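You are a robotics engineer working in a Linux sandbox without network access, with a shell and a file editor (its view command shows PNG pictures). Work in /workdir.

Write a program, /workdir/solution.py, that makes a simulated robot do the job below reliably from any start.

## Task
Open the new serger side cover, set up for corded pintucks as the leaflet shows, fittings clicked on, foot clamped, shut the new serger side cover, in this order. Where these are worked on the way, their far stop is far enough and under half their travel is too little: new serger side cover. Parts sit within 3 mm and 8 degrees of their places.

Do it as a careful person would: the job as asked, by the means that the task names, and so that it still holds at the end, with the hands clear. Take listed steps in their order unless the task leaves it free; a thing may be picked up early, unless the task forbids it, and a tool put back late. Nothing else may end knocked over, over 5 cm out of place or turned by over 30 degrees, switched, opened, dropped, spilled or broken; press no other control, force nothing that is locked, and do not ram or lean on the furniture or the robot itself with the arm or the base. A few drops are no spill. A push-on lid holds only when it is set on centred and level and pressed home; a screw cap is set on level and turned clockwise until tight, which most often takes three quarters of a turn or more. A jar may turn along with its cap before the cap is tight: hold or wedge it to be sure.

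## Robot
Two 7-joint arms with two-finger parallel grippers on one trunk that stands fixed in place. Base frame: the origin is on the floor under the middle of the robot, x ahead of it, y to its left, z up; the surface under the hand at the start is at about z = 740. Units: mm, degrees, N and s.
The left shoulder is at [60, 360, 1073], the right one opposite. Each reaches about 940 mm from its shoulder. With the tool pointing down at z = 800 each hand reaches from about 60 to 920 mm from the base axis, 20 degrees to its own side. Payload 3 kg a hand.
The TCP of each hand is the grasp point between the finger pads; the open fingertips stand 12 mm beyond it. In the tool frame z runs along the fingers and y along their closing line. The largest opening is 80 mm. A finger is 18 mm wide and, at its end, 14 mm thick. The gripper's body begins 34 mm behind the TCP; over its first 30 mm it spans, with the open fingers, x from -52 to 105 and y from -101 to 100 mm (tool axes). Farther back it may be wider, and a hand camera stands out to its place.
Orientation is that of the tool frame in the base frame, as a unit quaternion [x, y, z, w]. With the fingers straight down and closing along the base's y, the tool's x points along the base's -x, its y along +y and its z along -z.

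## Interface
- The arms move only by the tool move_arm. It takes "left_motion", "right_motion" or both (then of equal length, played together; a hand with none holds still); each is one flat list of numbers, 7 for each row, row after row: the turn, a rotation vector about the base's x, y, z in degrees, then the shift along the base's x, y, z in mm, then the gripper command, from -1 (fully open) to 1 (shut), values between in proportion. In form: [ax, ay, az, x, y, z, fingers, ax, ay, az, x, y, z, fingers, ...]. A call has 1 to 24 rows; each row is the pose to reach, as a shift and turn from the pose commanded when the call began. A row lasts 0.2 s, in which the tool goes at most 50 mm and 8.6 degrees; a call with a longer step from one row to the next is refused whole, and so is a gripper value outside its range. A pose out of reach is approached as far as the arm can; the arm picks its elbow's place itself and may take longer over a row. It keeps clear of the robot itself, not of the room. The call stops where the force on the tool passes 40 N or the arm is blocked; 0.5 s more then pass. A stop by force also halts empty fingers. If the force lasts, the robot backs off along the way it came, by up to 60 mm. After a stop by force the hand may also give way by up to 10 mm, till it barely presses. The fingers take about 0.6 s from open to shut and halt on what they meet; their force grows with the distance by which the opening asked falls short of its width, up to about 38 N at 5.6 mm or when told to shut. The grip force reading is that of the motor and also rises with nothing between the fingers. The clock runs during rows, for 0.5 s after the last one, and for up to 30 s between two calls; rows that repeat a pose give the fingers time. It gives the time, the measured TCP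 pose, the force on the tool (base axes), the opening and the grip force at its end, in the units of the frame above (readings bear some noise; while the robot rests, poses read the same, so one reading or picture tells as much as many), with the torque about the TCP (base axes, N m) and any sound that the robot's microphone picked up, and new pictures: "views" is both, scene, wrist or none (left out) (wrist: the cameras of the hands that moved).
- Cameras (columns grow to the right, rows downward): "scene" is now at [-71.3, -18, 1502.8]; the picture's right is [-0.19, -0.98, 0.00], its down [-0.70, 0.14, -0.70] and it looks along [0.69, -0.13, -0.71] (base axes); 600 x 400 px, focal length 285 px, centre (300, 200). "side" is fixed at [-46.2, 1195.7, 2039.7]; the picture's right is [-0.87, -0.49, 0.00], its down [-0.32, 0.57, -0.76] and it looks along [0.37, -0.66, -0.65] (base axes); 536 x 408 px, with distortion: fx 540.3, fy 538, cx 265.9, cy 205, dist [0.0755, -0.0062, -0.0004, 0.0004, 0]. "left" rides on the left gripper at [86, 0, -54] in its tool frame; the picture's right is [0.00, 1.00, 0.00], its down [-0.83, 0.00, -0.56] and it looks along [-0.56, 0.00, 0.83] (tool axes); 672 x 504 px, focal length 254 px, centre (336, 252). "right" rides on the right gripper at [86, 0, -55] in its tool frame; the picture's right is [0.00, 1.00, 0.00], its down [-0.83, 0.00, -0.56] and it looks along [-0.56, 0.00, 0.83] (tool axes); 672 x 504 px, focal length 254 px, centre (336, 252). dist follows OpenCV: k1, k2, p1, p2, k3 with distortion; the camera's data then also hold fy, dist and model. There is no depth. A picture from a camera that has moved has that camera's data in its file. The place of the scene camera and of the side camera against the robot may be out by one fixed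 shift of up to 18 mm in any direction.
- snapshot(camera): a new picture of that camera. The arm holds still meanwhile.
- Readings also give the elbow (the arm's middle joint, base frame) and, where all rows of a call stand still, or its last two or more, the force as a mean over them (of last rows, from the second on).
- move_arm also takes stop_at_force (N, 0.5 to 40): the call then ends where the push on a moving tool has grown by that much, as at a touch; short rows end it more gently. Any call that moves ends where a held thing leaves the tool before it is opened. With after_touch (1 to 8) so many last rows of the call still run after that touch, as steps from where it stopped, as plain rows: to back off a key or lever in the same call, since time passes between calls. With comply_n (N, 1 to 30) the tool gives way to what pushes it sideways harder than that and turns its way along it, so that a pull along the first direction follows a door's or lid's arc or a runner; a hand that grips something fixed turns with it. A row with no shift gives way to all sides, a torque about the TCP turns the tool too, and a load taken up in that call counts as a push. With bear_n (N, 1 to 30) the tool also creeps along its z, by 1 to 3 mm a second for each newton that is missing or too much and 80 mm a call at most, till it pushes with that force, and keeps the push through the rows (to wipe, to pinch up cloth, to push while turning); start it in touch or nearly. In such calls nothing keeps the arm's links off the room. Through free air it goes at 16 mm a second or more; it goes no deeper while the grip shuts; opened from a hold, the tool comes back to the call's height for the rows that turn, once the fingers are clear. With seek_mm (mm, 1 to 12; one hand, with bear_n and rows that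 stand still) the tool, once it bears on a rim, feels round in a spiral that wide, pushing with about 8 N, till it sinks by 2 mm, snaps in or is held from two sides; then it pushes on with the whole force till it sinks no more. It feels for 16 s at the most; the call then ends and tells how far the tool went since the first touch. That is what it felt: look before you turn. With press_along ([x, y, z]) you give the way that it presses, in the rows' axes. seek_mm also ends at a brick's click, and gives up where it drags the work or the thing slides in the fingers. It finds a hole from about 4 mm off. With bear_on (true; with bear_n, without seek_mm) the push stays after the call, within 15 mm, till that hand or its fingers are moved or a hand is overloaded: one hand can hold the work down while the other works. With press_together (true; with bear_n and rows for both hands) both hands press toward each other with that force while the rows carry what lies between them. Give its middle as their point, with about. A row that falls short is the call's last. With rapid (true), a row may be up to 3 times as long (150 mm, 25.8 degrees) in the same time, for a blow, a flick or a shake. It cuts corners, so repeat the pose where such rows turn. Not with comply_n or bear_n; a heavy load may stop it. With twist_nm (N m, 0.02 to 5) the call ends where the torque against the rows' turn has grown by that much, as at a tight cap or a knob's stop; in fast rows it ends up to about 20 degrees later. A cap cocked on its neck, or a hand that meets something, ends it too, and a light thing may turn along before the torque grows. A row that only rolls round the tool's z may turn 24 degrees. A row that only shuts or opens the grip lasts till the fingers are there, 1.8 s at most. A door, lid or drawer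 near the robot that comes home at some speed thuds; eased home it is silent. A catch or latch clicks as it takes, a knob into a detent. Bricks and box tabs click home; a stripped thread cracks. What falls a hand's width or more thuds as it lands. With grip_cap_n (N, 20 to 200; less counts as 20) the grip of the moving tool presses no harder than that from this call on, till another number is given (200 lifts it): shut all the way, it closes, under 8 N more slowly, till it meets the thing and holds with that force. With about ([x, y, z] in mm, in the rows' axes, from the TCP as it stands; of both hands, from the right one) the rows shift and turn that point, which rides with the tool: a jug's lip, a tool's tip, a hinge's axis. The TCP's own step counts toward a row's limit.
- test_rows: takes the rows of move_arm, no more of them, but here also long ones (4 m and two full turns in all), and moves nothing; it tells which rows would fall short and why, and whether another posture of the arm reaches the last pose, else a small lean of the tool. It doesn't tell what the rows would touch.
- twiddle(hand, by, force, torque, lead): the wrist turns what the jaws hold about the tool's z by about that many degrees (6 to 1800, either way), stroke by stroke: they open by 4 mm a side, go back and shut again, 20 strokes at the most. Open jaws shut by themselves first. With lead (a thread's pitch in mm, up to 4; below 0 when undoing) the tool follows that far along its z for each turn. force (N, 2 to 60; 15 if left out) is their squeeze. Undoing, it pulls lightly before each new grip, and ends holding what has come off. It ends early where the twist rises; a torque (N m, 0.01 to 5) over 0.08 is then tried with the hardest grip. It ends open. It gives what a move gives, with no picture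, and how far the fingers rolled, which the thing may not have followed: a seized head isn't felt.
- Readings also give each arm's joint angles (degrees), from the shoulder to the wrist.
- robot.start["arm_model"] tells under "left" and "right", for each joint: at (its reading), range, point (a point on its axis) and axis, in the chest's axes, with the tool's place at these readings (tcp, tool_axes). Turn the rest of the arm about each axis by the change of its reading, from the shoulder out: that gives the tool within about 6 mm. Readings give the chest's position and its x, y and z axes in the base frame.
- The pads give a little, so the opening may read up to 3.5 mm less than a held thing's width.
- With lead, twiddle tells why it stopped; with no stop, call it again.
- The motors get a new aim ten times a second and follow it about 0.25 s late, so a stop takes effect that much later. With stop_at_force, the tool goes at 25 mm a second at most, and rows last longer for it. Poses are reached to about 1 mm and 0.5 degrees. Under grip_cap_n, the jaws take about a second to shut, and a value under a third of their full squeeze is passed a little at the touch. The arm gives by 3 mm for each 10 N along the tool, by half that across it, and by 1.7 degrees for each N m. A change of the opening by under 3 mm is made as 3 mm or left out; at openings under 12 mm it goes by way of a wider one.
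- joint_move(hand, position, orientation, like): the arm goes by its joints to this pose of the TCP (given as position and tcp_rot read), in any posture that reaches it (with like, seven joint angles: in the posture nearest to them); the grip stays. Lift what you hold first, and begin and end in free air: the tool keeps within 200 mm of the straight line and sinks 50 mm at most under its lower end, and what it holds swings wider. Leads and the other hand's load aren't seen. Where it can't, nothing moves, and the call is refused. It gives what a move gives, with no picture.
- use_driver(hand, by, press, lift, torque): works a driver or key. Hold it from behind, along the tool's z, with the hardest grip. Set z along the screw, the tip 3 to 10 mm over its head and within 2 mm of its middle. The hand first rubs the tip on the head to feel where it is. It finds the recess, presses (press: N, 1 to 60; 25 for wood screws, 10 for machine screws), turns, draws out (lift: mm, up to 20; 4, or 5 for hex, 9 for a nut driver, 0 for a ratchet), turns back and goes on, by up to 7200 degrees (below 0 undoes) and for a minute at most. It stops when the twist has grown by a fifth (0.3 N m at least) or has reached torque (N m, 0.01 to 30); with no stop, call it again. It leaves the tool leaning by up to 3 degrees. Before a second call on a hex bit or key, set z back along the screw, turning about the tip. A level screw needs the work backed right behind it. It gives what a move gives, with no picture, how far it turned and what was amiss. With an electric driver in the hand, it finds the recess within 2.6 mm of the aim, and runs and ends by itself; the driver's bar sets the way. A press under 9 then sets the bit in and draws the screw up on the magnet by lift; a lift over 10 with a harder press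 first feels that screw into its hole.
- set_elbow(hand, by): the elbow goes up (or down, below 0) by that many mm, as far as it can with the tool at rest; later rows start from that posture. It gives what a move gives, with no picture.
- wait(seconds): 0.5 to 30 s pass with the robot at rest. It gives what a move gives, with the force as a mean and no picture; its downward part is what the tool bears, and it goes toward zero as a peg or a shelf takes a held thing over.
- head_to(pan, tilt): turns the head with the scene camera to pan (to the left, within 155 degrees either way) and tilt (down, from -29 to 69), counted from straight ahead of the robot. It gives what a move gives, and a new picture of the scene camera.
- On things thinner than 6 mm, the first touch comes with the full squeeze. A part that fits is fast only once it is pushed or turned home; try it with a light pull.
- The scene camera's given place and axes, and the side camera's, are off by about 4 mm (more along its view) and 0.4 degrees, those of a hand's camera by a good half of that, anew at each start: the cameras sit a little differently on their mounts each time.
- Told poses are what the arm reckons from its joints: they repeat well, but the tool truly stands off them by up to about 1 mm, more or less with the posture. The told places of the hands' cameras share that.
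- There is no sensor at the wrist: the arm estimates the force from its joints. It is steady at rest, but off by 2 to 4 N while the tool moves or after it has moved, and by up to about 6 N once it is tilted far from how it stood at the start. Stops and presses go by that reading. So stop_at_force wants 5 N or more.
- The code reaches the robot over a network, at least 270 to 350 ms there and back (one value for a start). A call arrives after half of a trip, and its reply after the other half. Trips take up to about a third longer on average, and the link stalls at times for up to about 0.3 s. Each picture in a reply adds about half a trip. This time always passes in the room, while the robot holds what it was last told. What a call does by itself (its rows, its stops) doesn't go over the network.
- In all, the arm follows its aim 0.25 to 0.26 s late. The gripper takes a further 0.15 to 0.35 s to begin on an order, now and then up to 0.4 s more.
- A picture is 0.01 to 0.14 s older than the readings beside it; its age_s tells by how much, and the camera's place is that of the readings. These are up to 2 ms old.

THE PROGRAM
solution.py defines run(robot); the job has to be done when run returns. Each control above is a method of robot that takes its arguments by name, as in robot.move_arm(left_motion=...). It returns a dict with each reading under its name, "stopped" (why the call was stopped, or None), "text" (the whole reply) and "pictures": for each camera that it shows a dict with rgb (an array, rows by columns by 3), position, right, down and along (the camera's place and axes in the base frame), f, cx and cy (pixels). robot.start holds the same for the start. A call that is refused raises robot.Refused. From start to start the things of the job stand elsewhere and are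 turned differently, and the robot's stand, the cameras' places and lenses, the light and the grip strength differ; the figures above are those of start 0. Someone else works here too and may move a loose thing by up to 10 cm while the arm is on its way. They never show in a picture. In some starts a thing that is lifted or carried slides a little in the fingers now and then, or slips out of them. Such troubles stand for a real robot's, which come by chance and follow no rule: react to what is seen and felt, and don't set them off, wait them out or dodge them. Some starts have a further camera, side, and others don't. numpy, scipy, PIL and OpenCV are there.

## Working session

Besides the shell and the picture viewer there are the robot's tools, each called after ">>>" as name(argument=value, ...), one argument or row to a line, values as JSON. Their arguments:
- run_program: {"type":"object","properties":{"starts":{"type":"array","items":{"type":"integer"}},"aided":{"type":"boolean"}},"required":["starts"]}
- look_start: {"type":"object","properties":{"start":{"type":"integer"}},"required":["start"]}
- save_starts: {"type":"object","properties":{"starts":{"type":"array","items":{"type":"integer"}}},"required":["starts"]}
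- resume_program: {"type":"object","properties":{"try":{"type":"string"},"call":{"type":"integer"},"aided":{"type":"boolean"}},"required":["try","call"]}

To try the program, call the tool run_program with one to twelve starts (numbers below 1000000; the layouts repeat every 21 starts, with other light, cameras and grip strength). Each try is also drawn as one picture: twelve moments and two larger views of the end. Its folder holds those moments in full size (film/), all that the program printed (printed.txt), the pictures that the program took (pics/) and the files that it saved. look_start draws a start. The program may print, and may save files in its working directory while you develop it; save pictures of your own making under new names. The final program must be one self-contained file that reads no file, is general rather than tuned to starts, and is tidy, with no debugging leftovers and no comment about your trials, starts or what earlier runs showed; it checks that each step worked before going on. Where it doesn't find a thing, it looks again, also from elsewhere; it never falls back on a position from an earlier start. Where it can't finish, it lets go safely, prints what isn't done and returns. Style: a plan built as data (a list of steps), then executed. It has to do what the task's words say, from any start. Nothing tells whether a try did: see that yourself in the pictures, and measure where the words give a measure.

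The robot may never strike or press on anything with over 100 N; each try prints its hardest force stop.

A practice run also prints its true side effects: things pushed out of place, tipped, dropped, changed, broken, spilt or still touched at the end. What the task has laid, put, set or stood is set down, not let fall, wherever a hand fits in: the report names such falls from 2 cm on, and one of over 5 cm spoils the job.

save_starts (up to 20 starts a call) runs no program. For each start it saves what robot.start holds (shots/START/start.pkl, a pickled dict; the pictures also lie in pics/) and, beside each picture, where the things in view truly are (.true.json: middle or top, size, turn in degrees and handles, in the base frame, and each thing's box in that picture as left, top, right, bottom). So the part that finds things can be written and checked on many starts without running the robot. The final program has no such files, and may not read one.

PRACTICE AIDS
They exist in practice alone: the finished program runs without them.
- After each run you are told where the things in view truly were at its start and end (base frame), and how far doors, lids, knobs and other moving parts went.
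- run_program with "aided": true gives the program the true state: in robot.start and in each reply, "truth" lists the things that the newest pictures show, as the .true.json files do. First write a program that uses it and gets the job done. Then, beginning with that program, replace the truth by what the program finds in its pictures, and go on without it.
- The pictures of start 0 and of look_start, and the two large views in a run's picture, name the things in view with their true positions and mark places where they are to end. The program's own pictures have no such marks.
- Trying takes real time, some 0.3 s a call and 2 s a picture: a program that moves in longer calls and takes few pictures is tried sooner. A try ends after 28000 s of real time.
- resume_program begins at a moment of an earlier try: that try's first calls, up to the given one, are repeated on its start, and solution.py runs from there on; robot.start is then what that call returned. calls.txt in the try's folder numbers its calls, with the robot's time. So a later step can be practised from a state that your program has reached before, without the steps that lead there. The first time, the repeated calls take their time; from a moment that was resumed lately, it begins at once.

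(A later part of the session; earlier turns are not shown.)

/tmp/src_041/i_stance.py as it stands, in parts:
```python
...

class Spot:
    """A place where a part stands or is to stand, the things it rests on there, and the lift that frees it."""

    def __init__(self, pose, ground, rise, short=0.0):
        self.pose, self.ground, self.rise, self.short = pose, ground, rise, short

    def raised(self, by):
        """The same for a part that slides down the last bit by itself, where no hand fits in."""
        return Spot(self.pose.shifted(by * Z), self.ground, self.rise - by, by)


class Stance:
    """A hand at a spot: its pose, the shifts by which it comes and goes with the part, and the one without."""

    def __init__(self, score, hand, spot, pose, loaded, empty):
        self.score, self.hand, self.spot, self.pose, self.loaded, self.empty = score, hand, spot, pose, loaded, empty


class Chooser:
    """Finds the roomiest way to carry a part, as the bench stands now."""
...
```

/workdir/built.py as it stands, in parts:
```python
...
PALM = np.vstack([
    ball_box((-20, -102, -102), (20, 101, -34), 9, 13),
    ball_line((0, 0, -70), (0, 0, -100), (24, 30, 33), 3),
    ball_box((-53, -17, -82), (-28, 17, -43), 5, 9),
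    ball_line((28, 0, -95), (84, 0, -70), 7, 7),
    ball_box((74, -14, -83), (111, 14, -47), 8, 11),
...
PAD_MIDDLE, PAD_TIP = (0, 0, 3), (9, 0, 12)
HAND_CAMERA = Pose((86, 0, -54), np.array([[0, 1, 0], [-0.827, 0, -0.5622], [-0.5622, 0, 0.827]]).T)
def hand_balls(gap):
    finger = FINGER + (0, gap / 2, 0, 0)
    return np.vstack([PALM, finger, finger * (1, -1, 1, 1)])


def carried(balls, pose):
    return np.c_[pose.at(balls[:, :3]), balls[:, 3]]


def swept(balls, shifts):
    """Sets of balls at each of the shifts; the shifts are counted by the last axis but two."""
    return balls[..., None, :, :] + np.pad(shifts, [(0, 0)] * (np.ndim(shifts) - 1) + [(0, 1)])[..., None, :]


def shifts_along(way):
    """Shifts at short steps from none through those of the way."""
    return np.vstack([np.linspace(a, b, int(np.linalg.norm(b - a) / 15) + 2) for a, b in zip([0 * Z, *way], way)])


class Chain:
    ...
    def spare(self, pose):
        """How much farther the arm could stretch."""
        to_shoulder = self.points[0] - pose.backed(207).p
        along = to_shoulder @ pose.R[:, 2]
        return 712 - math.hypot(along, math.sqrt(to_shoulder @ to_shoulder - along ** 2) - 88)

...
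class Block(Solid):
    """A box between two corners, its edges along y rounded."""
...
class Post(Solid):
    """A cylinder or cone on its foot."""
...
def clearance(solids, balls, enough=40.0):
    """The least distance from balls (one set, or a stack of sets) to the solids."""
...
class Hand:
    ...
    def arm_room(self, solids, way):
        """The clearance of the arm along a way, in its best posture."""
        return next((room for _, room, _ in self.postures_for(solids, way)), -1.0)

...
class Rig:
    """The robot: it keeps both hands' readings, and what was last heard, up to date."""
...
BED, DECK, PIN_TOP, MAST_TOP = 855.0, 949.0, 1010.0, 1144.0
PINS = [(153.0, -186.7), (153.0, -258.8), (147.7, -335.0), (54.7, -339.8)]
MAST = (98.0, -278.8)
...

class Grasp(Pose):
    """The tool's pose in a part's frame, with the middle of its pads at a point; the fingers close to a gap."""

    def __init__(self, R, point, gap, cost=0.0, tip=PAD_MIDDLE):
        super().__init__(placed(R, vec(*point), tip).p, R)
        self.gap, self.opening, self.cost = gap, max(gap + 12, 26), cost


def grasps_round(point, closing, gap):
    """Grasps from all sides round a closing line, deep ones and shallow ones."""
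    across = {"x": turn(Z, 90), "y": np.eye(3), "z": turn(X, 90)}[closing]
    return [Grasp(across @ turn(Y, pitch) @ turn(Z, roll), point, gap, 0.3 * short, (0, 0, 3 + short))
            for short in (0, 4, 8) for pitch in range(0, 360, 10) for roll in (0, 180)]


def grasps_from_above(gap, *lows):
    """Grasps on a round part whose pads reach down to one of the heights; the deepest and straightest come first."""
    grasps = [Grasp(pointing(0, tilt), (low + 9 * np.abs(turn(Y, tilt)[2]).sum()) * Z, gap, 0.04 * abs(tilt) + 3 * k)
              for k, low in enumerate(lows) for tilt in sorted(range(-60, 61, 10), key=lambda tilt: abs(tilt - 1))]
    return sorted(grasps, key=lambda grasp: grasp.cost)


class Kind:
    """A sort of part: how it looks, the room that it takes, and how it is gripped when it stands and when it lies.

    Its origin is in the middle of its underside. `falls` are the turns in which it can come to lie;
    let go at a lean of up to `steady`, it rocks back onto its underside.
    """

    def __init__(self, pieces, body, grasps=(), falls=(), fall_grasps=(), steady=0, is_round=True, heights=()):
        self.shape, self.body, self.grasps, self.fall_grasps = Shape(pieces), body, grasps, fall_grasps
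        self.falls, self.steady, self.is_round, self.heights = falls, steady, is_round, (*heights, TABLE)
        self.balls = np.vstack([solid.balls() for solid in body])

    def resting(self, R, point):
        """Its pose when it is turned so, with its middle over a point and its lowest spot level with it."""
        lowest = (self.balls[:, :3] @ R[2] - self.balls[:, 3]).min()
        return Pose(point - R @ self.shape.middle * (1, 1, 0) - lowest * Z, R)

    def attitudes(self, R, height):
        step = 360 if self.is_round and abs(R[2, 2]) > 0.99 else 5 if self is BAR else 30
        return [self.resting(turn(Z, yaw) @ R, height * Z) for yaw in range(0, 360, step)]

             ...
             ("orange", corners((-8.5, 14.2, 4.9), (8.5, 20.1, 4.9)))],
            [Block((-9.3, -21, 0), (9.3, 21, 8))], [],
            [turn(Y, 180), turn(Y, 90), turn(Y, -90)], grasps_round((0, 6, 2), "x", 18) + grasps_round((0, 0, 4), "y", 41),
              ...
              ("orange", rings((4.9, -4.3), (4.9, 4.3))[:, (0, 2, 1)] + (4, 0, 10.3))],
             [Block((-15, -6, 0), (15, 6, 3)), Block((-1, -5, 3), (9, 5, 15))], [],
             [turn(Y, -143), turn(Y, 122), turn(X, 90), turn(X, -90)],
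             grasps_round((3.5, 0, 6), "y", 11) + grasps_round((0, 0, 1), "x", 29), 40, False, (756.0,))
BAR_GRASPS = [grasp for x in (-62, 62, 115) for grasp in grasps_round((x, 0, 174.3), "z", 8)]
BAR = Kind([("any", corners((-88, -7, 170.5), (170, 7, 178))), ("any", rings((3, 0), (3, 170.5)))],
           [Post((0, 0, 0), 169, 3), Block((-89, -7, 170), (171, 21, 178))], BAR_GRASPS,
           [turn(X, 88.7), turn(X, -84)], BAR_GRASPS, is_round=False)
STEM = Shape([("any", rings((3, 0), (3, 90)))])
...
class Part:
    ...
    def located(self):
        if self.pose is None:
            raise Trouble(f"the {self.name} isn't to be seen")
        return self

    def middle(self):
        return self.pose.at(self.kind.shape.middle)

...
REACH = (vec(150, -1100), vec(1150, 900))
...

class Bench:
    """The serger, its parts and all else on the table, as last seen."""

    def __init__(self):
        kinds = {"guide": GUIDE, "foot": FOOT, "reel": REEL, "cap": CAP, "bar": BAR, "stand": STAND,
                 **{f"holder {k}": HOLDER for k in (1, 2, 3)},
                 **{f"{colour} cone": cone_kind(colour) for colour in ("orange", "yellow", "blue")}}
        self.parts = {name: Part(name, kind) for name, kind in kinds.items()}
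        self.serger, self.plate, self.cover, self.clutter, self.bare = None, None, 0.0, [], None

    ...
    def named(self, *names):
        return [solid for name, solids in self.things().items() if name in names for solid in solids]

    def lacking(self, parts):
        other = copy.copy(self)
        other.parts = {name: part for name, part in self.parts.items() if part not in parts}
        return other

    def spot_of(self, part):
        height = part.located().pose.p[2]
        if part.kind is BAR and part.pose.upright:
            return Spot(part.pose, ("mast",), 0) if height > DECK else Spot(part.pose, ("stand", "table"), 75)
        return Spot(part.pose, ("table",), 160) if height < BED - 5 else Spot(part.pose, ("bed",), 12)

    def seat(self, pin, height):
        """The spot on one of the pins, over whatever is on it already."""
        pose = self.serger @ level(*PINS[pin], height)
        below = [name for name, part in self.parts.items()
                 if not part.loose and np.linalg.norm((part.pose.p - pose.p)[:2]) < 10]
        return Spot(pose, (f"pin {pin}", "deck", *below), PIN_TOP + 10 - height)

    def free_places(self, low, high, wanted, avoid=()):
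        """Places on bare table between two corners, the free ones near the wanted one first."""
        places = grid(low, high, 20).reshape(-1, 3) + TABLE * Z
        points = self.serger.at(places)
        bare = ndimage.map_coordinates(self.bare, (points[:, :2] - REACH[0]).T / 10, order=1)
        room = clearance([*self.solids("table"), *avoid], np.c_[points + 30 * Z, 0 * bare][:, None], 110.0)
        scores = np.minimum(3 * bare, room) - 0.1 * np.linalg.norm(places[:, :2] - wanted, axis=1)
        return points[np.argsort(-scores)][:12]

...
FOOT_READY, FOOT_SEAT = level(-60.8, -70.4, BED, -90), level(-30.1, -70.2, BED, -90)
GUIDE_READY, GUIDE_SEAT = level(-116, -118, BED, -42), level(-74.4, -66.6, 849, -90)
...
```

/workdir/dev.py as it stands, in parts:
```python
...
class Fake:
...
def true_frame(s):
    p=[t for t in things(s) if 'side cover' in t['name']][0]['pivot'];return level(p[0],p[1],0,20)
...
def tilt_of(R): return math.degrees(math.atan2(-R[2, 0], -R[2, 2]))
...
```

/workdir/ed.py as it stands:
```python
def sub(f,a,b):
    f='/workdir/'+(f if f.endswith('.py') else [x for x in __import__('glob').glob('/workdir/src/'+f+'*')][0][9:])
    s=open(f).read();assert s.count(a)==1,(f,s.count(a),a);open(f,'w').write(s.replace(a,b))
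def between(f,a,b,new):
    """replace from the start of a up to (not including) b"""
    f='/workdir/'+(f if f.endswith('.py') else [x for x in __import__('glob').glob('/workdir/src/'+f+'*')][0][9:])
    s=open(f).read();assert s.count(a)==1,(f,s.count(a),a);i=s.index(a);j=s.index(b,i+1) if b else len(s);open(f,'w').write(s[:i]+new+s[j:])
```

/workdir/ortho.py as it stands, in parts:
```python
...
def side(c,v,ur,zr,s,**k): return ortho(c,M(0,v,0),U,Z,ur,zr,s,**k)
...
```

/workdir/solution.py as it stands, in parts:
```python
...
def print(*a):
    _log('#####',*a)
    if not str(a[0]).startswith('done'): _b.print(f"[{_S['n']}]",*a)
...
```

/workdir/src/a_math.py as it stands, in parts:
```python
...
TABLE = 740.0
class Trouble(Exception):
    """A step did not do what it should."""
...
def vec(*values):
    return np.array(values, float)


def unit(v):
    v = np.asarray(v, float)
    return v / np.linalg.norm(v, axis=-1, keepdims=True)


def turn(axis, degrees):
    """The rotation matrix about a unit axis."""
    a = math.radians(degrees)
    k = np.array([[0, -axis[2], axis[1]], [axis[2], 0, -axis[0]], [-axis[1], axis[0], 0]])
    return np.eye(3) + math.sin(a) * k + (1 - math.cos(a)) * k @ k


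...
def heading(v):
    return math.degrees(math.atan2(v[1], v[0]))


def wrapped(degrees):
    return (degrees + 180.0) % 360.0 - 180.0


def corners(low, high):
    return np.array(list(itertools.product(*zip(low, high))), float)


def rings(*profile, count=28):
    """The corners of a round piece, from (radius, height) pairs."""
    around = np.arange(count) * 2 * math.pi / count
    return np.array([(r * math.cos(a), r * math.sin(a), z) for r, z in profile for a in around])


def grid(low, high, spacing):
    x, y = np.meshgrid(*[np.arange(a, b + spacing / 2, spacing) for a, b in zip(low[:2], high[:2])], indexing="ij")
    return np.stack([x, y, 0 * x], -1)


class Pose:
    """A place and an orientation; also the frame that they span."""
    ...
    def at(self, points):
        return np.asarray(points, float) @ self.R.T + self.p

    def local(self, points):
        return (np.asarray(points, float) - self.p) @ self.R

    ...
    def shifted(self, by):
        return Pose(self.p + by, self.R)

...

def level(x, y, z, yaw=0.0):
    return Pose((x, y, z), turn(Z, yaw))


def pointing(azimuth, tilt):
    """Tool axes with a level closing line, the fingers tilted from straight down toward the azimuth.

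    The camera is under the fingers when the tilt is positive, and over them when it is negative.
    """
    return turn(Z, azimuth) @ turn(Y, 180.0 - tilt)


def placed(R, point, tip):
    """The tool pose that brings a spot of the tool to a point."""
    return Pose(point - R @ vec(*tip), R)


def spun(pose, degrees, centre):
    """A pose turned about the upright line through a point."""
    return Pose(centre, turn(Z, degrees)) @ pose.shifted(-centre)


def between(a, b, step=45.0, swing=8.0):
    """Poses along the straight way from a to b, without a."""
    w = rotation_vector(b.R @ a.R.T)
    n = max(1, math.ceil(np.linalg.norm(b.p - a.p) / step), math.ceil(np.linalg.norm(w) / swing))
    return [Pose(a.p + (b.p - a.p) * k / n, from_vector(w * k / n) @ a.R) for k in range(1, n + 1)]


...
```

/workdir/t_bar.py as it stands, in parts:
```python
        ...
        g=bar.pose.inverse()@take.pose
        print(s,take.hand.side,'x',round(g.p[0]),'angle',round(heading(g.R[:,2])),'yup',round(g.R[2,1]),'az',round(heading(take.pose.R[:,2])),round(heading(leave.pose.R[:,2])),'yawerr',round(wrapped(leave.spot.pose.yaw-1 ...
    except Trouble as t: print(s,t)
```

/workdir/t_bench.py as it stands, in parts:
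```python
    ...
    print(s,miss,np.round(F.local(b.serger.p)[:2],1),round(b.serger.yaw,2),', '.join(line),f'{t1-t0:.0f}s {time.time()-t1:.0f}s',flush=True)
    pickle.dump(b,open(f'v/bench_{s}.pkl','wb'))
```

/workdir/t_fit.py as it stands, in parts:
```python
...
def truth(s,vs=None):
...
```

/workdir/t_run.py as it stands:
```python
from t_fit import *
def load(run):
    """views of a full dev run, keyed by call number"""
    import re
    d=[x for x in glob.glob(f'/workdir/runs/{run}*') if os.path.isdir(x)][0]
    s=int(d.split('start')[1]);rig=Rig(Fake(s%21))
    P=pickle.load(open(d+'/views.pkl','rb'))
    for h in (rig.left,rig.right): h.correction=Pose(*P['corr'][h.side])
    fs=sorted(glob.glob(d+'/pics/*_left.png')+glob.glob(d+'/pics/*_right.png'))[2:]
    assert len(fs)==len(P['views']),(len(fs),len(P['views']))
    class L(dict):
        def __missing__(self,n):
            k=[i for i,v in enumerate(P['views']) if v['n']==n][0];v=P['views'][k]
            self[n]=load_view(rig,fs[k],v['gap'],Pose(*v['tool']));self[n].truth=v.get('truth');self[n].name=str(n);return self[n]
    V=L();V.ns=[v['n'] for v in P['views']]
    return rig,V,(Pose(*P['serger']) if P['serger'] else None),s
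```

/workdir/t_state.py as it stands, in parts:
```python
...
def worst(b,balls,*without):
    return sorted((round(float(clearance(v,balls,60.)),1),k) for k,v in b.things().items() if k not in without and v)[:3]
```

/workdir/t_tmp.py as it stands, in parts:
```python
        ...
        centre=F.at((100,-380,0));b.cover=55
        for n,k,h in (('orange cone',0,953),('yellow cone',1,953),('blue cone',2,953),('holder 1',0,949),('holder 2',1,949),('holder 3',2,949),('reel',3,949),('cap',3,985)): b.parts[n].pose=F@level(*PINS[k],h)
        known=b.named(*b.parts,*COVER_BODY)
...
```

```bash
cd /workdir && grep -n "class Kind" -A22 /tmp/src_041/g_parts.py | head -50; grep -n "low=\|Kind(" /tmp/src_041/g_parts.py | cut -c1-200; cat exp/drop.py; cat t_drop.py; ls runs | tail -30
```

```text
51:class Kind:
52-    """A sort of part: how it looks, the room that it takes, and where it is gripped.
53-
54-    Its origin is in the middle of its underside. The pads reach down to `low` over that and close to `gap`.
55-    """
56-
57-    def __init__(self, pieces, body, low=0.0, gap=0.0, rests=(TABLE, BED), is_round=True, leeway=None):
58-        self.shape, self.body, self.rests, self.is_round = Shape(pieces), body, rests, is_round
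59-        self.low, self.gap, self.opening = low, gap, max(gap + 12, 26)
60-        self.balls = np.vstack([solid.balls() for solid in body])
61-        self.leeway = leeway or (10, 10, 0, 0, 0, 0 if is_round else 15)
62-
63-    def attitudes(self, height):
64-        return [level(0, 0, height, yaw) for yaw in range(0, 1 if self.is_round else 360, 30)]
65-
66-    def grasp(self, base, azimuth, tilt):
67-        """The tool's pose with the middle of its pads over the base."""
68-        height = self.low + 9 * (math.cos(math.radians(tilt)) + abs(math.sin(math.radians(tilt))))
69-        return placed(pointing(azimuth, tilt), base + height * Z, PAD_MIDDLE)
70-
71-
72-def cone_kind(colour):
73-    return Kind([(colour, rings((27.7, 8), (18, 100), (16.5, 104))), (None, rings((12, 103), (12, 113))),
57:    def __init__(self, pieces, body, low=0.0, gap=0.0, rests=(TABLE, BED), is_round=True, leeway=None):
73:    return Kind([(colour, rings((27.7, 8), (18, 100), (16.5, 104))), (None, rings((12, 103), (12, 113))),
78:HOLDER = Kind([("grey", rings((24.7, 0), (24.7, 4))), ("grey", rings((16, 4), (12.7, 44))), ("black", rings((7.2, 44.4)))],
80:REEL = Kind([("purple", rings((19, 3), (19, 33))), ("any", rings((21, 33), (21, 36))), ("black", rings((7, 36)))],
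82:CAP = Kind([("red", rings((17, 0), (17, 3))), ("red", rings((10, 3), (10, 12)))],
84:FOOT = Kind([("any", np.vstack([corners((-9.3, -8, 0), (9.3, 16, 2.4)), corners((-9.3, -20.8, 5), (9.3, -20.8, 6.6))])),
87:GUIDE = Kind([("orange", np.vstack([corners((-5, -5.7, 2), (15, 5.7, 2)), corners((-1, -5.7, 5.4), (8.5, 5.7, 5.4))])),
91:BAR = Kind([("any", rings((3, 0), (3, 170.5))), ("any", corners((-88, -7, 170.5), (170, 7, 178)))],
97:STAND = Kind([("wood", corners((-50, -40, 10), (50, 40, 10))), ("any", rings((12, 10), (12, 65)))],

# ---- experiment: let parts go on their way, to see how they land
import random as _rnd, json as _js
def _truth(j):
    return [(t['name'],t['centre'],t.get('size'),t.get('yaw'),t.get('foot_top_z')) for t in j.rig.reply.get('truth') or []]
def drop_all(job):
    rng=_rnd.Random(int(job.bench.serger.p[0]*100));out=[]
    def fall(part,hand,goal,then):
        solids=job.obstacles(hand);route=hand.plan(solids,goal,then)
        k=rng.randrange(0,int(len(route)*0.9))
        if k>1: hand.take_route(solids,route[:k])
        at=hand.pose.p;hand.grip(70);hand.load,job.hold=NO_LOAD,None
        job.try_travel(hand,hand.aim.shifted(40*Z));out.append((part.name,_r(at,0)));_log('DROPPED',part.name,_loc(at))
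    def small(name,grasp,opening,place):
        part=job.parts[name];job.inspect(*[p for p in (job.parts['guide'],part) if p.pose or p is part])
        hand,pose=job.left,part.pose@grasp
        job.open_to(hand,opening);job.travel(hand,pose.shifted(45*Z),[pose]);job.take(hand,part,pose);hand.must_go(pose.shifted(45*Z),step=10)
        goal=job.bench.serger@place@job.hold.pose.inverse();fall(part,hand,goal.backed(25).shifted(5*Z),[goal])
    def rnd(names,pin,h):
        parts=[job.parts[n] for n in names if job.parts[n].pose]
        _,part,legs=job.chooser().carries(parts,job.bench.seat(pin,h))
        if not legs: raise Trouble('none')
        take,leave=legs[0];job.pick(part,take);fall(part,take.hand,leave.pose.shifted(leave.loaded[-1]),[])
    def bar():
        take,leave=job.bar_carry([job.in_mast(a,55) for a in sorted(range(-180,180,20),key=abs)])
        job.pick(job.parts['bar'],take);fall(job.parts['bar'],take.hand,leave.pose.shifted(55*Z),[])
    todo=[(small,'foot',placed(pointing(90,30),vec(0,-8,-2),PAD_TIP),34,FOOT_READY),(small,'guide',GUIDE.grasp(3.5*X,0,30),22,GUIDE_READY),
          (rnd,['yellow cone'],1,DECK),(rnd,['orange cone'],0,DECK),(rnd,['blue cone'],2,DECK),(rnd,['reel'],3,DECK),(rnd,['cap'],3,DECK),(rnd,HOLDERS,1,DECK),(rnd,HOLDERS,0,DECK),(rnd,HOLDERS,2,DECK),(bar,)]
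    for f,*a in todo:
        try: f(*a)
        except Trouble as t:
            _log('skip',a[:1],t)
            if job.hold: job.hold.hand.grip(70);job.hold.hand.load=NO_LOAD;job.hold=None
    seen={}
    for hand in (job.left,job.right):
        job.open_to(hand,OPEN);job.park(job.other(hand))
        for *place,az,tilt in OUTLOOKS[hand.side]:
            if job.try_travel(hand,Pose(place,pointing(az,tilt))):
                hand.look();seen.update({(t[0],tuple(t[1])):t for t in _truth(job)})
    _log('CLOSE')
    for t in seen.values():
        if t[0] in('cone holder','serger cone','cord reel','reel cap','corded tuck foot','pintuck guide','thread bar') and t[1][2]>700:
            _log('TRUTH',t,_loc(vec(*t[1])))
            job.bench.clutter=job.bench.clutter[:1]+[Block((200,-1000,700),(1100,600,815))]
            try: job.look_at(vec(*t[1]),2)
            except Trouble as e: _log('skip',e)
    job.stand_clear()
PLAN=[PLAN[0],('drops',drop_all)]
TRIES=1
from t_state import *
import re
def cases(s):
    """(name, truth centre, foot/top, close views), far views"""
    rig,V,F,_=load(f'042_start{s}');out=[];far=[];stage=0
    for l in open(f'runs/042_start{s}/log.txt'):
        m=re.match(r'\[(\d+) ',l)
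        if not m: continue
        n=int(m.group(1))
        if 'DROPPED' in l or (stage==0 and 'skip' in l): far=[]
        if 'CLOSE' in l: stage=1
        if 'TRUTH' in l:
            t=eval(l[l.index('('):l.rindex(')')+1]);out.append((t[0],vec(*t[1]),t[4],[]))
        if '  look ' in l: (out[-1][3] if stage else far).append(V[n])
    return rig,F,out,far,V
def crop(v,p,half,size=200):
    c=v.project(p);s=size/2/half
    return cv2.warpAffine(np.uint8(np.clip(v.raw/v.white*220,0,255)),np.array([[s,0,-(c[0]-half)*s],[0,s,-(c[1]-half)*s]]),(size,size),flags=cv2.INTER_CUBIC)
def sheet(ims,cols,f='v/a.png'):
    ims=ims+[0*ims[0]]*(-len(ims)%cols)
    Image.fromarray(np.vstack([np.hstack(ims[i:i+cols]) for i in range(0,len(ims),cols)])).save(f)
if __name__=='__main__':
    ims=[]
    for s in (2,12,7,13):
        rig,F,out,far,V=cases(s)
        for name,c,ft,vs in out:
            odd=ft[0] not in(740,750,756) or name in('corded tuck foot','pintuck guide') or name=='reel cap' and s!=2 or name=='thread bar' and c[2]<800
            if odd and not (name=='pintuck guide' and s==2):
                near=sorted((v for v in far if v.shows(v.project(c))),key=lambda v:np.linalg.norm(v.pose.p-c))[:1]
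                for v in (vs[:1]+near)[:1+(name[:4] in('cord','pint','thre') and name!='cord reel')]:
                    r={'serger cone':85,'thread bar':230}.get(name,45)
                    im=crop(v,c,min(r*254/np.linalg.norm(v.pose.p-c),250),180);cv2.putText(im,f'{s} {v.name} {name[-6:]}',(2,12),0,0.4,(255,0,0));ims.append(im)
    sheet(ims,7);print(len(ims))
035_start0
035_start1
036_start1
037_start1
038_start0
038_start1
038_start2
038_start3
039_start2
040_start4
040_start5
040_start6
040_start7
040_start8
040_start9
041_start10
041_start11
041_start12
041_start13
041_start14
041_start15
041_start16
041_start17
041_start18
041_start19
041_start20
042_start12
042_start13
042_start2
042_start7
```

```bash
cd /workdir && cat > /tmp/e1.py <<'EOF'
import sys;sys.path.insert(0,'/workdir')
from ed import *
sub('a_math','''def between(a, b, step=45.0''','''def all_round(pose, centre, step):
    return [spun(pose, yaw, centre) for yaw in range(0, 360, step)]


def between(a, b, step=45.0''')
sub('a_math','''def level(x, y, z, yaw=0.0):''','''ORIGIN = Pose((0, 0, 0))


def level(x, y, z, yaw=0.0):''')
between('g_parts','class Grasp(Pose):','class Kind:','''class Grasp(Pose):
    """The tool's pose in a part's frame, with the middle of its pads at a point; the fingers close to a gap."""

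    def __init__(self, R, point, gap, cost=0.0):
        super().__init__(placed(R, vec(*point), PAD_MIDDLE).p, R)
        self.gap, self.opening, self.cost = gap, max(gap + 12, 26), cost

    def dip(self, pose, floor):
        """How far the open fingers reach under a floor, with the part at a pose."""
        reach = self.opening / 2 + 14
        return max(0.0, floor - (pose @ self).at(corners((-9, -reach, -6), (9, reach, 12)))[:, 2].min())

    def moved(self, by):
        return Grasp(self.R, self.at(PAD_MIDDLE) + by, self.gap, self.cost)


def grasps_round(point, closing, gap):
    """Grasps from all sides round a closing line."""
    across = {"x": turn(Z, 90), "y": np.eye(3), "z": turn(X, 90)}[closing]
    return [Grasp(across @ turn(Y, pitch) @ turn(Z, roll), point, gap) for pitch in range(0, 360, 10) for roll in (0, 180)]


def grasps_from_above(gap, *lows, at=(0, 0), azimuths=(0,), usual=0):
    """Grasps whose pads reach down to one of the heights; the first height and the usual tilt cost least."""
    return [Grasp(pointing(azimuth, tilt), (*at, low + 9 * np.abs(turn(Y, tilt)[2]).sum()), gap,
                  0.04 * abs(tilt - usual) + 3 * k)
            for k, low in enumerate(lows) for azimuth in azimuths for tilt in range(60, -61, -10)]


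def bar_grasps():
    """Grasps on the faces of the crossbar, from where the camera has the stem's tip in view, or nearly."""
    for grasp in (grasp for x in (-62, 62, 115) for grasp in grasps_round((x, 0, 174.3), "z", 8)):
        distance = (grasp @ HAND_CAMERA).local(174.3 * Z)[2]
        grasp.cost = 0.0 if distance > 143 else 3.0
        if distance > 110:
            yield grasp


''')
sub('g_parts','''    def resting(self, R, point):
        """Its pose when it is turned so, with its middle over a point and its lowest spot level with it."""
        lowest = (self.balls[:, :3] @ R[2] - self.balls[:, 3]).min()
        return Pose(point - R @ self.shape.middle * (1, 1, 0) - lowest * Z, R)
''','''    def lowest(self, pose):
        return (pose.at(self.balls[:, :3])[:, 2] - self.balls[:, 3]).min()

    def resting(self, R, point):
        """Its pose when it is turned so, with its middle over a point and its lowest spot level with it."""
        pose = Pose(-R @ self.shape.middle * (1, 1, 0), R)
        return pose.shifted(point - self.lowest(pose) * Z)

    def any_yaw(self, R):
        """Whether it is the same at any yaw, when it is turned so."""
        return self.is_round and abs(R[2, 2]) > 0.98
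''')
sub('g_parts','step = 360 if self.is_round and abs(R[2, 2]) > 0.99 else','step = 360 if self.any_yaw(R) else')
sub('g_parts','''[Block((-9.3, -21, 0), (9.3, 21, 8))], [],''','''[Block((-9.3, -21, 0), (9.3, 21, 8))], grasps_from_above(18, -2, at=(0, -4.7), azimuths=(90, -90), usual=30),''')
sub('g_parts','''Block((-1, -5, 3), (9, 5, 15))], [],''','''Block((-1, -5, 3), (9, 5, 15))],
             grasps_from_above(9, 2.8, at=(3.5, 0), azimuths=(0, 180), usual=30),''')
sub('g_parts','grasps_round((3.5, 0, 6), "y", 11)','grasps_round((3.5, 0, 6), "y", 9.5)')
sub('g_parts','''BAR_GRASPS = [grasp for x in (-62, 62, 115) for grasp in grasps_round((x, 0, 174.3), "z", 8)]
''','')
sub('g_parts','''(171, 21, 178))], BAR_GRASPS,
           [turn(X, 88.7), turn(X, -84)], BAR_GRASPS, is_round=False)''','''(171, 21, 178))], list(bar_grasps()),
           [turn(X, 88.7), turn(X, -84)], list(bar_grasps()), is_round=False)''')
between('h_bench','    def spot_of(self, part):','    def free_places','''    def spot_of(self, part):
        pose, kind = part.located().pose, part.kind
        height, poses = kind.lowest(pose), all_round(pose, part.middle(), 5) if kind.any_yaw(pose.R) else [pose]
        if kind is BAR and pose.upright:
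            return Spot(poses, ("mast",), 0) if height > DECK else Spot(poses, ("stand", "table"), 75)
        if height < BED - 10:
            return Spot(poses, ("table",), 160 if kind.is_round else 45)
        if height < DECK - 10:
            return Spot(poses, ("bed", "cover top"), 12)
        pins = [k for k, pin in enumerate(PINS) if np.linalg.norm(self.serger.local(pose.p)[:2] - pin) < 6]
        return Spot(poses, self.seat(pins[0], height).ground if pins else ("deck",), max(PIN_TOP + 10 - height, 20))

    def seat(self, pin, height):
        """The spot on one of the pins, over whatever is on it already."""
        pose = self.serger @ level(*PINS[pin], height)
        below = [name for name, part in self.parts.items()
                 if not part.loose and np.linalg.norm((part.pose.p - pose.p)[:2]) < 10]
        return Spot(all_round(pose, pose.p, 5), (f"pin {pin}", "deck", *below), PIN_TOP + 10 - height)

''')
sub('h_bench','''class Bench:
''','''class Spot:
    """The poses in which a part rests or may rest somewhere, the things under it, and the lift that frees it.

    The offset is where it is let go, in its own frame at rest: a little higher or at a lean, where no hand fits in else.
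    """

    def __init__(self, poses, ground, rise, cost=0.0, offset=ORIGIN):
        self.poses, self.ground, self.rise, self.cost, self.offset = poses, ground, rise, cost, offset
        self.floor = {"bed": BED, "deck": DECK}.get(ground[0], TABLE) - 0.5

    def raised(self, by):
        return Spot(self.poses, self.ground, self.rise - by, 6 + by / 15, Pose(by * Z))

    def leaning(self, offset, cost):
        return Spot(self.poses, self.ground, self.rise, self.cost + cost, offset)


class Bench:
''')
open('/workdir/src/i_stance.py','w').write('''

# ---------------------------------------------------------------- choosing how to carry a part

ROOMY, GOOD = 12.0, 6.0
BED_CORNER = (-102, -156, BED)
Stance = collections.namedtuple("Stance", "score hand spot grasp place pose loaded empty")
Stance.__doc__ = """A hand at a spot: the part's place, the tool's pose, and its shifts from there with and without the part."""
Leg = collections.namedtuple("Leg", "merit part take leave")
NO_LEG = Leg(-np.inf, None, None, None)


class Chooser:
    """Finds the roomiest way to carry a part, as the bench stands now."""

    def __init__(self, bench, hands):
        self.bench, self.hands = bench, hands
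        for method in (self.grasps, self.stance, self.ways_off, self.table_places):
            setattr(self, method.__name__, functools.cache(method))

    def grasps(self, part, spot):
        """The grasps that suit a part as it rests, with the fingers no lower than the floor."""
        pose = spot.poses[0]
        return [grasp.moved(dip * pose.R[2]) for grasp in (part.kind.grasps if pose.upright else part.kind.fall_grasps)
                if (dip := grasp.dip(pose, spot.floor)) < 13]

    def ways_off(self, part, spot):
        """Rows of shifts that free a part, the plainest first: straight up, or first aside along the table."""
        if spot.ground != ("table",):
            return [[spot.rise * Z]]
        balls, solids = carried(part.kind.balls, spot.poses[0]), self.bench.solids(part.name, *spot.ground)
        ways = []
        for aside in [0 * Z, *rings((20, 4), (45, 4), (80, 4), (130, 4), count=12)]:
            way = [aside, aside + spot.rise * Z][not aside.any():]
            room = clearance(solids, swept(balls, shifts_along(way)), ROOMY)
            if room.min() > min(room[0], GOOD) - 1:
                ways.append((min(room[-3:].min(), GOOD) - 0.03 * np.linalg.norm(aside), way))
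        return [way for _, way in sorted(ways, key=lambda pair: -pair[0])]

    @staticmethod
    def ways_clear(part, tool, opening, up):
        """The ways, up or back, by which the open hand gets clear of a part, each with the room for its palm."""
        for way in (55 * up, -55 * tool.R[:, 2]):
            bodies = swept(carried(hand_balls(opening), tool), shifts_along([way]))
            if clearance(part.kind.body, bodies).min() > 0.5:
                yield 2 * clearance(part.kind.body, bodies[:, :len(PALM)]).min(), way

    def stance(self, hand, part, spot, grasp):
        """The roomiest stance that an arm can take at a spot with a grasp, or None."""
        up, drop = spot.poses[0].R[2], grasp.dip(spot.poses[0] @ spot.offset, spot.floor)
        tool = (spot.offset @ grasp).shifted(drop * up)
        places = sorted((place for place in spot.poses if hand.chain.spare(place @ tool) > 2),
                        key=lambda place: abs(wrapped(heading(place.R @ tool.R[:, 1]) - 90 - hand.middle)))
        if not places or drop > 10:
            return None
        solids, ground = self.bench.solids(part.name, *spot.ground), self.bench.named(*spot.ground)
        own, poses = hand_balls(grasp.opening), [place @ tool for place in places]
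        bodies = np.array([carried(own, pose) for pose in poses])
        bounds = np.min([clearance(solids, bodies, ROOMY), 2 * clearance(ground, bodies[:, :len(PALM)], ROOMY),
                         [hand.chain.spare(pose) for pose in poses]], axis=0) - drop / 3
        outs, best, least = list(self.ways_clear(part, tool, grasp.opening, up)), None, 2.0
        for k in np.argsort(-bounds.round(), kind="stable"):
            if bounds[k] < least + 0.5:
                break

            def roomiest(ways):
                found = (0.0, None)
                for limit, way in ways:
                    room = min(clearance(solids, swept(bodies[k], shifts_along(way)), ROOMY).min(), limit, bounds[k],
                               hand.chain.spare(poses[k].shifted(way[-1])))
                    found = (room, way) if room > found[0] else found
                    if room > bounds[k] - 2:
                        break
                return found
            score, empty = roomiest((limit, [places[k].R @ way]) for limit, way in outs)
            if score > least:
                score, loaded = roomiest((score, way) for n, way in enumerate(self.ways_off(part, spot))
                                         if n < 4 or unit(way[0])[:2] @ poses[k].R[:2, 2] < -0.9 * math.hypot(*poses[k].R[:2, 2]))
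            if score > least:
                score = min(score, hand.arm_room(solids + ground, [poses[k].shifted(by) for by in (*empty, 0 * Z, *loaded)]))
            if score > least:
                best, least = Stance(score, hand, spot, grasp, places[k], poses[k], loaded, empty[0]), score
        return best

    def leg(self, part, source, spots_for):
        """The best single carry from the source to one of the spots that a function gives for each grasp."""
        enough, best = ROOMY - 1 if part.kind.is_round else GOOD, NO_LEG
        hands = sorted(self.hands, key=lambda hand: np.linalg.norm(hand.home.p - source.poses[0].p))
        options = [(grasp.cost + spot.cost, grasp, spot) for grasp in self.grasps(part, source) for spot in spots_for(grasp)]
        for (cost, grasp, spot), hand in itertools.product(sorted(options, key=lambda option: option[0]), hands):
            if best.merit >= enough - cost:
                break
            take = self.stance(hand, part, source, grasp)
            leave = take and take.score - cost > best.merit and self.stance(hand, part, spot, grasp)
            if leave and leave.score - cost > best.merit:
                best = Leg(min(take.score, leave.score) - cost, part, take, leave)
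        return best

    def table_places(self, part):
        """Free places on the table beside the serger, on the part's side but away from it."""
        away = [Post(part.pose.p - 100 * Z, 200, 60)]
        if self.bench.serger.local(part.pose.p)[1] > -100:
            return self.bench.free_places((-260, 120), (260, 420), (-60, 220), away)
        return self.bench.free_places((-320, -700), (260, -200), (-80, -470), away)

    def stops(self, part, R):
        """Spots where a part can be put down on its way, turned so: on the bed's corner and on the table."""
        kind, stops = part.kind, []
        for point, ground in [(self.bench.serger.at(BED_CORNER), "bed")] * (kind is not BAR) + [
                (place, "table") for place in self.table_places(part)[:1]]:
            poses = all_round(kind.resting(R, point), point, 15)
            rooms = clearance(self.bench.solids(part.name, ground), [carried(kind.balls, pose) for pose in poses])
            if rooms.max() > GOOD and np.linalg.norm(part.middle() - point) > 60:
                stops.append(Spot([pose for pose, room in zip(poses, rooms) if room > GOOD], (ground,), 25))
        return stops

    def direct(self, part, source, targets):
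        """The best single carry to a target or, for a fallen part, to where it stands again."""
        if source.poses[0].upright or part.kind is BAR:
            return self.leg(part, source, lambda grasp: targets)
        stops = self.stops(part, np.eye(3))

        def leaning(grasp):
            axis = unit(np.cross(Z, grasp.R[:, 2]) + 1e-6 * grasp.R[:, 1])
            return [stop.leaning(part.kind.resting(turn(axis, share * part.kind.steady), 0 * Z), 5 * share)
                    for stop in stops for share in (0, 0.4, 0.7, 1)]
        return self.leg(part, source, leaning)

    def first_leg(self, parts, targets):
        """The first leg of the best way to bring one of the parts on, directly or by way of a stop."""
        sources, best = {part: self.bench.spot_of(part) for part in parts}, NO_LEG
        for part, source in sources.items():
            best = max(best, self.direct(part, source, targets), key=lambda leg: leg.merit)
        for part, source in sources.items():
            turns = [np.eye(3)] if part.pose.upright and part.kind is not BAR else part.kind.falls
            for stop in (stop for R in turns for stop in self.stops(part, R)):
                if best.merit >= GOOD - 2:
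                    return best
                onward = self.direct(part, stop, targets).merit - 1.5
                leg = self.leg(part, source, lambda grasp: [stop]) if onward > best.merit else NO_LEG
                if leg.merit - 1.5 > best.merit:
                    best = leg._replace(merit=min(leg.merit - 1.5, onward))
        return best

    def next_leg(self, parts, targets):
        """The next carry on the way of one of the parts to a target; it may be that of a neighbour, to make room."""
        parts = [part for part in parts if part.located().pose.upright] or parts[:1]
        leg = self.first_leg(parts, targets)
        room, part = leg.take.score if leg.part else 0.0, leg.part or parts[0]
        neighbours = sorted((other for other in self.bench.parts.values() if other.loose and other.kind.is_round and
                             other.pose and other not in parts and np.linalg.norm(other.middle() - part.middle()) < 250),
                            key=lambda other: np.linalg.norm(other.middle() - part.middle()))[:4]
        for group in [[other] for other in neighbours] + [neighbours] if room < GOOD / 2 and neighbours else ():
            freed = Chooser(self.bench.lacking(group), self.hands).first_leg(parts, targets)
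            for other in group if freed.part and freed.take.score > room + 2 else ():
                aside = self.aside(other, part)
                if aside.merit > 0:
                    return aside
        if leg.part is None:
            raise Trouble(f"no hand can bring the {part.name} to its place")
        return leg

    def aside(self, part, other):
        """The best carry of a part to a free place on the table, away from another one."""
        places = self.bench.free_places((-320, -700), (260, -200), (-80, -470), [Post(other.pose.p, 100, 130)])[:4]
        spots = [Spot(all_round(part.kind.resting(part.pose.R, place), place, 15), ("table",), 160) for place in places]
        return self.leg(part, self.bench.spot_of(part), lambda grasp: spots)
''')
EOF
python /tmp/e1.py && cat > t_choose.py <<'EOF'
from t_fit import *
import time,built
def bench_of(s):
    b=Bench();b.serger=true_frame(s);n={'holder':0,'cone':0}
    f=f'v/bench_{s}.pkl'
    if os.path.exists(f): o=pickle.load(open(f,'rb'));b.clutter,b.bare=o.clutter,o.bare;T=[(k,p.pose) for k,p in o.parts.items() if 'cone' in k]
    else:
        b.bare=np.full(grid(*REACH,10).shape[:2],100.);b.bare[:int((b.serger.p[0]-165-REACH[0][0])/10)+3]=0;T=None
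    for k,p in truth(s):
        if k=='holder': n[k]+=1;k=f'holder {n[k]}'
        if k=='cone': n[k]+=1;k=('orange','yellow','blue')[n[k]-1]+' cone'
        b.parts[k].pose=p
        if k=='stand': b.parts['bar'].pose=p.shifted(10*Z)
    for k,p in T or []: b.parts[k].pose=p
    return b
H=('holder 1','holder 2','holder 3')
JOBS=[(('foot',),None,FOOT_READY),(('guide',),None,GUIDE_READY),(H,1,DECK),(H,0,DECK),(H,2,DECK),(('yellow cone',),1,DECK+4),(('orange cone',),0,DECK+4),(('blue cone',),2,DECK+4),(('reel',),3,DECK),(('cap',),3,DECK+36),(('bar',),None,None)]
def targets(b,names,pin,h):
    if pin is not None:
        seat=b.seat(pin,h);return [seat]+[seat.raised(8),seat.raised(17)]*(names==H)
    if h is not None: return [Spot([b.serger@h],('bed',),12)]
    return [Spot([b.serger@level(*MAST,MAST_TOP-35,90+a)],('mast',),55,0.03*abs(a)) for a in range(-180,180,20)]
def tl(R): return math.copysign(math.degrees(math.acos(-R[2,2])),tilt_of(R))
def told(leg):
    _,p,a,c=leg;o=c.spot.offset
    return (f"{a.hand.side[0].upper()}{tl(a.pose.R):.0f}"+(f">{tl(c.pose.R):.0f}" if abs(tl(a.pose.R)-tl(c.pose.R))>1 else '')+f"({a.score:.0f}{'s'*(len(a.loaded)>1)},{c.score:.0f})"+(f'^{o.p[2]:.0f}' if o.p[2]>1 and o.R[2,2]>0.9999 else '')+(f'L{math.degrees(math.acos(o.R[2,2])):.0f}' if o.R[2,2]<0.9999 else '')).replace('(12,12)','')
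def legs(rig,b,names,pin,h):
    T=targets(b,names,pin,h);out=[];parts=[b.parts[n] for n in names if b.parts[n].loose]
    for rep in range(5):
        try: leg=Chooser(b,(rig.right,rig.left)).next_leg(parts,T)
        except Trouble as t: out.append('!!');break
        leg.part.pose=leg.leave.place;done=leg.leave.spot in T
        out.append(('ASIDE' if leg.part not in parts else '')+told(leg)+('' if done else '@'+leg.leave.spot.ground[0][0]+'u'*(not leg.part.pose.upright))+(f'a{leg.leave.spot.cost/.03:.0f}' if done and h is None else ''))
        if done: leg.part.loose=False;return '+'.join(out)
    parts[0].pose,parts[0].loose=T[0].poses[0],False
    return '+'.join(out)
if __name__=='__main__':
  for s in map(int,sys.argv[1:]):
    rig=Rig(Fake(s));b=bench_of(s);line=[];t0=time.time()
    for k,job in enumerate(JOBS):
        if k==2: b.cover=55;b.parts['foot'].pose=b.serger@FOOT_SEAT;b.parts['guide'].pose=b.serger@GUIDE_SEAT
        line.append(job[0][0][:3]+':'+legs(rig,b,*job))
    print(s,' '.join(line),f'{time.time()-t0:.0f}s',flush=True)
EOF
export OMP_NUM_THREADS=1; python -c "import dev"; (python t_choose.py 0 2 4 > /tmp/a.txt 2>&1 & python t_choose.py 1 3 14 > /tmp/b.txt 2>&1; wait); cat /tmp/a.txt /tmp/b.txt; ls v/bench_*
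```

```text
0 foo:!! gui:L30(12,11) hol:R10 hol:R10 hol:R40(6s,11) yel:R0 ora:R0 blu:R0 ree:R-60(12,6) cap:R10(12,11) bar:R90a60 25s
2 foo:!! gui:!! hol:R0@b+L30(12,5) hol:R-10(12,11) hol:R-10(12,7) yel:R-50(12,9) ora:R-20 blu:R30(12s,12) ree:R-60(12,6) cap:R10(12,11) bar:R-90(11,11)a0 77s
4 foo:!! gui:L30(12,11) hol:R10 hol:R10 hol:ASIDER0@t+R30(12s,12) yel:R0 ora:R0 blu:R0 ree:R-60(12,6) cap:R10(12,11) bar:R90a40 27s
1 foo:!! gui:L30(12,11) hol:R10 hol:R10 hol:R10 yel:R0 ora:R10 blu:R40(12s,12) ree:R-60(12,6) cap:R10(12,11) bar:R-90a0 22s
3 foo:!! gui:L30(12,11) hol:R10 hol:R10 hol:R10 yel:R0 ora:R0 blu:R20(11s,12) ree:R-60(12s,6) cap:R10(12,11) bar:R-90a0 22s
14 foo:!! gui:L30(12,11) hol:L30 hol:R-10 hol:R-10(9s,8) yel:R50(12,10) ora:R10 blu:R20(11s,12) ree:R-60(12,6) cap:R10(12,11) bar:R90(8,12)a20 37s
v/bench_0.pkl
v/bench_1.pkl
v/bench_13.pkl
v/bench_15.pkl
v/bench_17.pkl
v/bench_19.pkl
v/bench_2.pkl
v/bench_4.pkl
v/bench_6.pkl
v/bench_9.pkl
```

```bash
cd /workdir && grep -h "move reel\|move cap" runs/04[01]_*/log.txt | cut -c1-140 | head -8; sed -n 75,84p /tmp/src_041/g_parts.py | cut -c1-130; cat > /tmp/t.py <<'EOF'
import sys;sys.path.insert(0,'/workdir')
from t_choose import *
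from t_state import worst
for s in (0,2):
    rig=Rig(Fake(s));b=bench_of(s);c=Chooser(b,(rig.right,rig.left))
    for name,job in (('foot',JOBS[0]),('guide',JOBS[1])):
        p=b.parts[name];src=b.spot_of(p);T=targets(b,*job)
        print(s,name,b.serger.local(p.pose.p).round(),round(p.pose.yaw-20))
        for g in sorted(c.grasps(p,src),key=lambda g:g.cost)[:3]:
            a=c.stance(rig.left,p,src,g);l=c.stance(rig.left,p,T[0],g)
            print('  ',g.cost,a and round(a.score),l and round(l.score),[round(x[0]) for x in c.ways_clear(p,g,g.opening,Z)],worst(b,carried(hand_balls(g.opening),p.pose@g),name),worst(b,carried(hand_balls(g.opening),T[0].poses[0]@g),name))
EOF
python /tmp/t.py
```

```text
[359 t746]   move reel [('right', -60, 205, 12, [[0.0, 0.0, 160.0]], -70, 9, 'pin 3', 0.0)] 2s
[384 t800]   move cap [('right', 10, 55, 12, [[0.0, 0.0, 160.0]], 85, 11, 'pin 3', 0.0)] 0s
[370 t746]   move reel [('right', -60, -95, 12, [[0.0, 0.0, 160.0]], -70, 9, 'pin 3', 0.0)] 2s
[392 t792]   move cap [('right', 10, 55, 12, [[0.0, 0.0, 160.0]], 85, 11, 'pin 3', 0.0)] 0s
[341 t694]   move reel [('right', -60, 225, 4, [[0.0, 0.0, 160.0]], -70, 9, 'pin 3', 0.0)] 13s
[350 t722]   move reel [('right', -60, 225, 10, [[-17.0, 10.0, 4.0], [-17.0, 10.0, 164.0]], -70, 9, 'pin 3', 0.0)] 1s
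[372 t768]   move cap [('right', 10, 55, 12, [[0.0, 0.0, 160.0]], 85, 11, 'pin 3', 0.0)] 0s
[342 t706]   move reel [('right', -60, 115, 12, [[0.0, 0.0, 160.0]], -70, 9, 'pin 3', 0.0)] 1s
                [Post((0, 0, 0), 103, 27.5, 17), Post((0, 0, 103), 9, 12)], 82, 38)


HOLDER = Kind([("grey", rings((24.7, 0), (24.7, 4))), ("grey", rings((16, 4), (12.7, 44))), ("black", rings((7.2, 44.4)))],
              [Post((0, 0, 0), 4, 25), Post((0, 0, 4), 40, 16, 12.5)], 30, 25.5)
REEL = Kind([("purple", rings((19, 3), (19, 33))), ("any", rings((21, 33), (21, 36))), ("black", rings((7, 36)))],
            [Post((0, 0, 0), 36, 21)], 26, 41)
CAP = Kind([("red", rings((17, 0), (17, 3))), ("red", rings((10, 3), (10, 12)))],
           [Post((0, 0, 0), 3, 17), Post((0, 0, 3), 9, 10)], 4.2, 19)
FOOT = Kind([("any", np.vstack([corners((-9.3, -8, 0), (9.3, 16, 2.4)), corners((-9.3, -20.8, 5), (9.3, -20.8, 6.6))])),
0 foot [132. 143. 760.] -101
   0.0 9 None [62, 62] [(8.8, 'guide'), (18.9, 'table'), (36.4, 'face')] [(-1.1, 'bed'), (-0.1, 'cover top'), (2.8, 'take-up')]
   0.0 None None [57, 57] [(1.1, 'clutter'), (7.6, 'guide'), (18.9, 'table')] [(-65.9, 'head'), (-36.5, 'needle housing'), (-35.0, 'face')]
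   0.4 None None [57, 57] [(0.9, 'table'), (8.2, 'guide'), (35.2, 'lever')] [(-1.0, 'bed'), (0.0, 'cover top'), (9.6, 'cover front')]
0 guide [126.  92. 756.] -101
   0.0 12 11 [70, 70] [(19.7, 'table'), (30.0, 'foot'), (31.4, 'clutter')] [(3.7, 'bed'), (10.9, 'take-up'), (18.9, 'face')]
   0.0 None None [69, 69] [(-18.5, 'head'), (-15.4, 'face'), (-9.6, 'cover wall')] [(-35.6, 'head'), (-27.9, 'pillar'), (-16.1, 'needle housing')]
   0.4 3 12 [69, 69] [(1.7, 'table'), (23.5, 'foot'), (28.5, 'clutter')] [(3.8, 'bed'), (16.6, 'take-up'), (24.6, 'face')]
2 foot [222. 105. 760.] -125
   0.0 9 None [62, 62] [(9.1, 'guide'), (18.9, 'table'), (37.9, 'cover wall')] [(-1.1, 'bed'), (-0.1, 'cover top'), (2.8, 'take-up')]
   0.0 None None [57, 57] [(-13.0, 'clutter'), (7.9, 'guide'), (18.9, 'table')] [(-65.9, 'head'), (-36.5, 'needle housing'), (-35.0, 'face')]
   0.4 None None [57, 57] [(0.9, 'table'), (8.6, 'guide'), (38.3, 'cover wall')] [(-1.0, 'bed'), (0.0, 'cover top'), (9.6, 'cover front')]
2 guide [197.  60. 756.] -125
   0.0 None 11 [70, 70] [(1.7, 'clutter'), (19.7, 'table'), (29.7, 'foot')] [(3.7, 'bed'), (10.9, 'take-up'), (18.9, 'face')]
   0.0 None None [69, 69] [(-13.0, 'cover back'), (-6.6, 'clutter'), (-1.2, 'cover top')] [(-35.6, 'head'), (-27.9, 'pillar'), (-16.1, 'needle housing')]
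   0.4 None 12 [69, 69] [(0.3, 'clutter'), (1.7, 'table'), (23.6, 'foot')] [(3.8, 'bed'), (16.6, 'take-up'), (24.6, 'face')]
```

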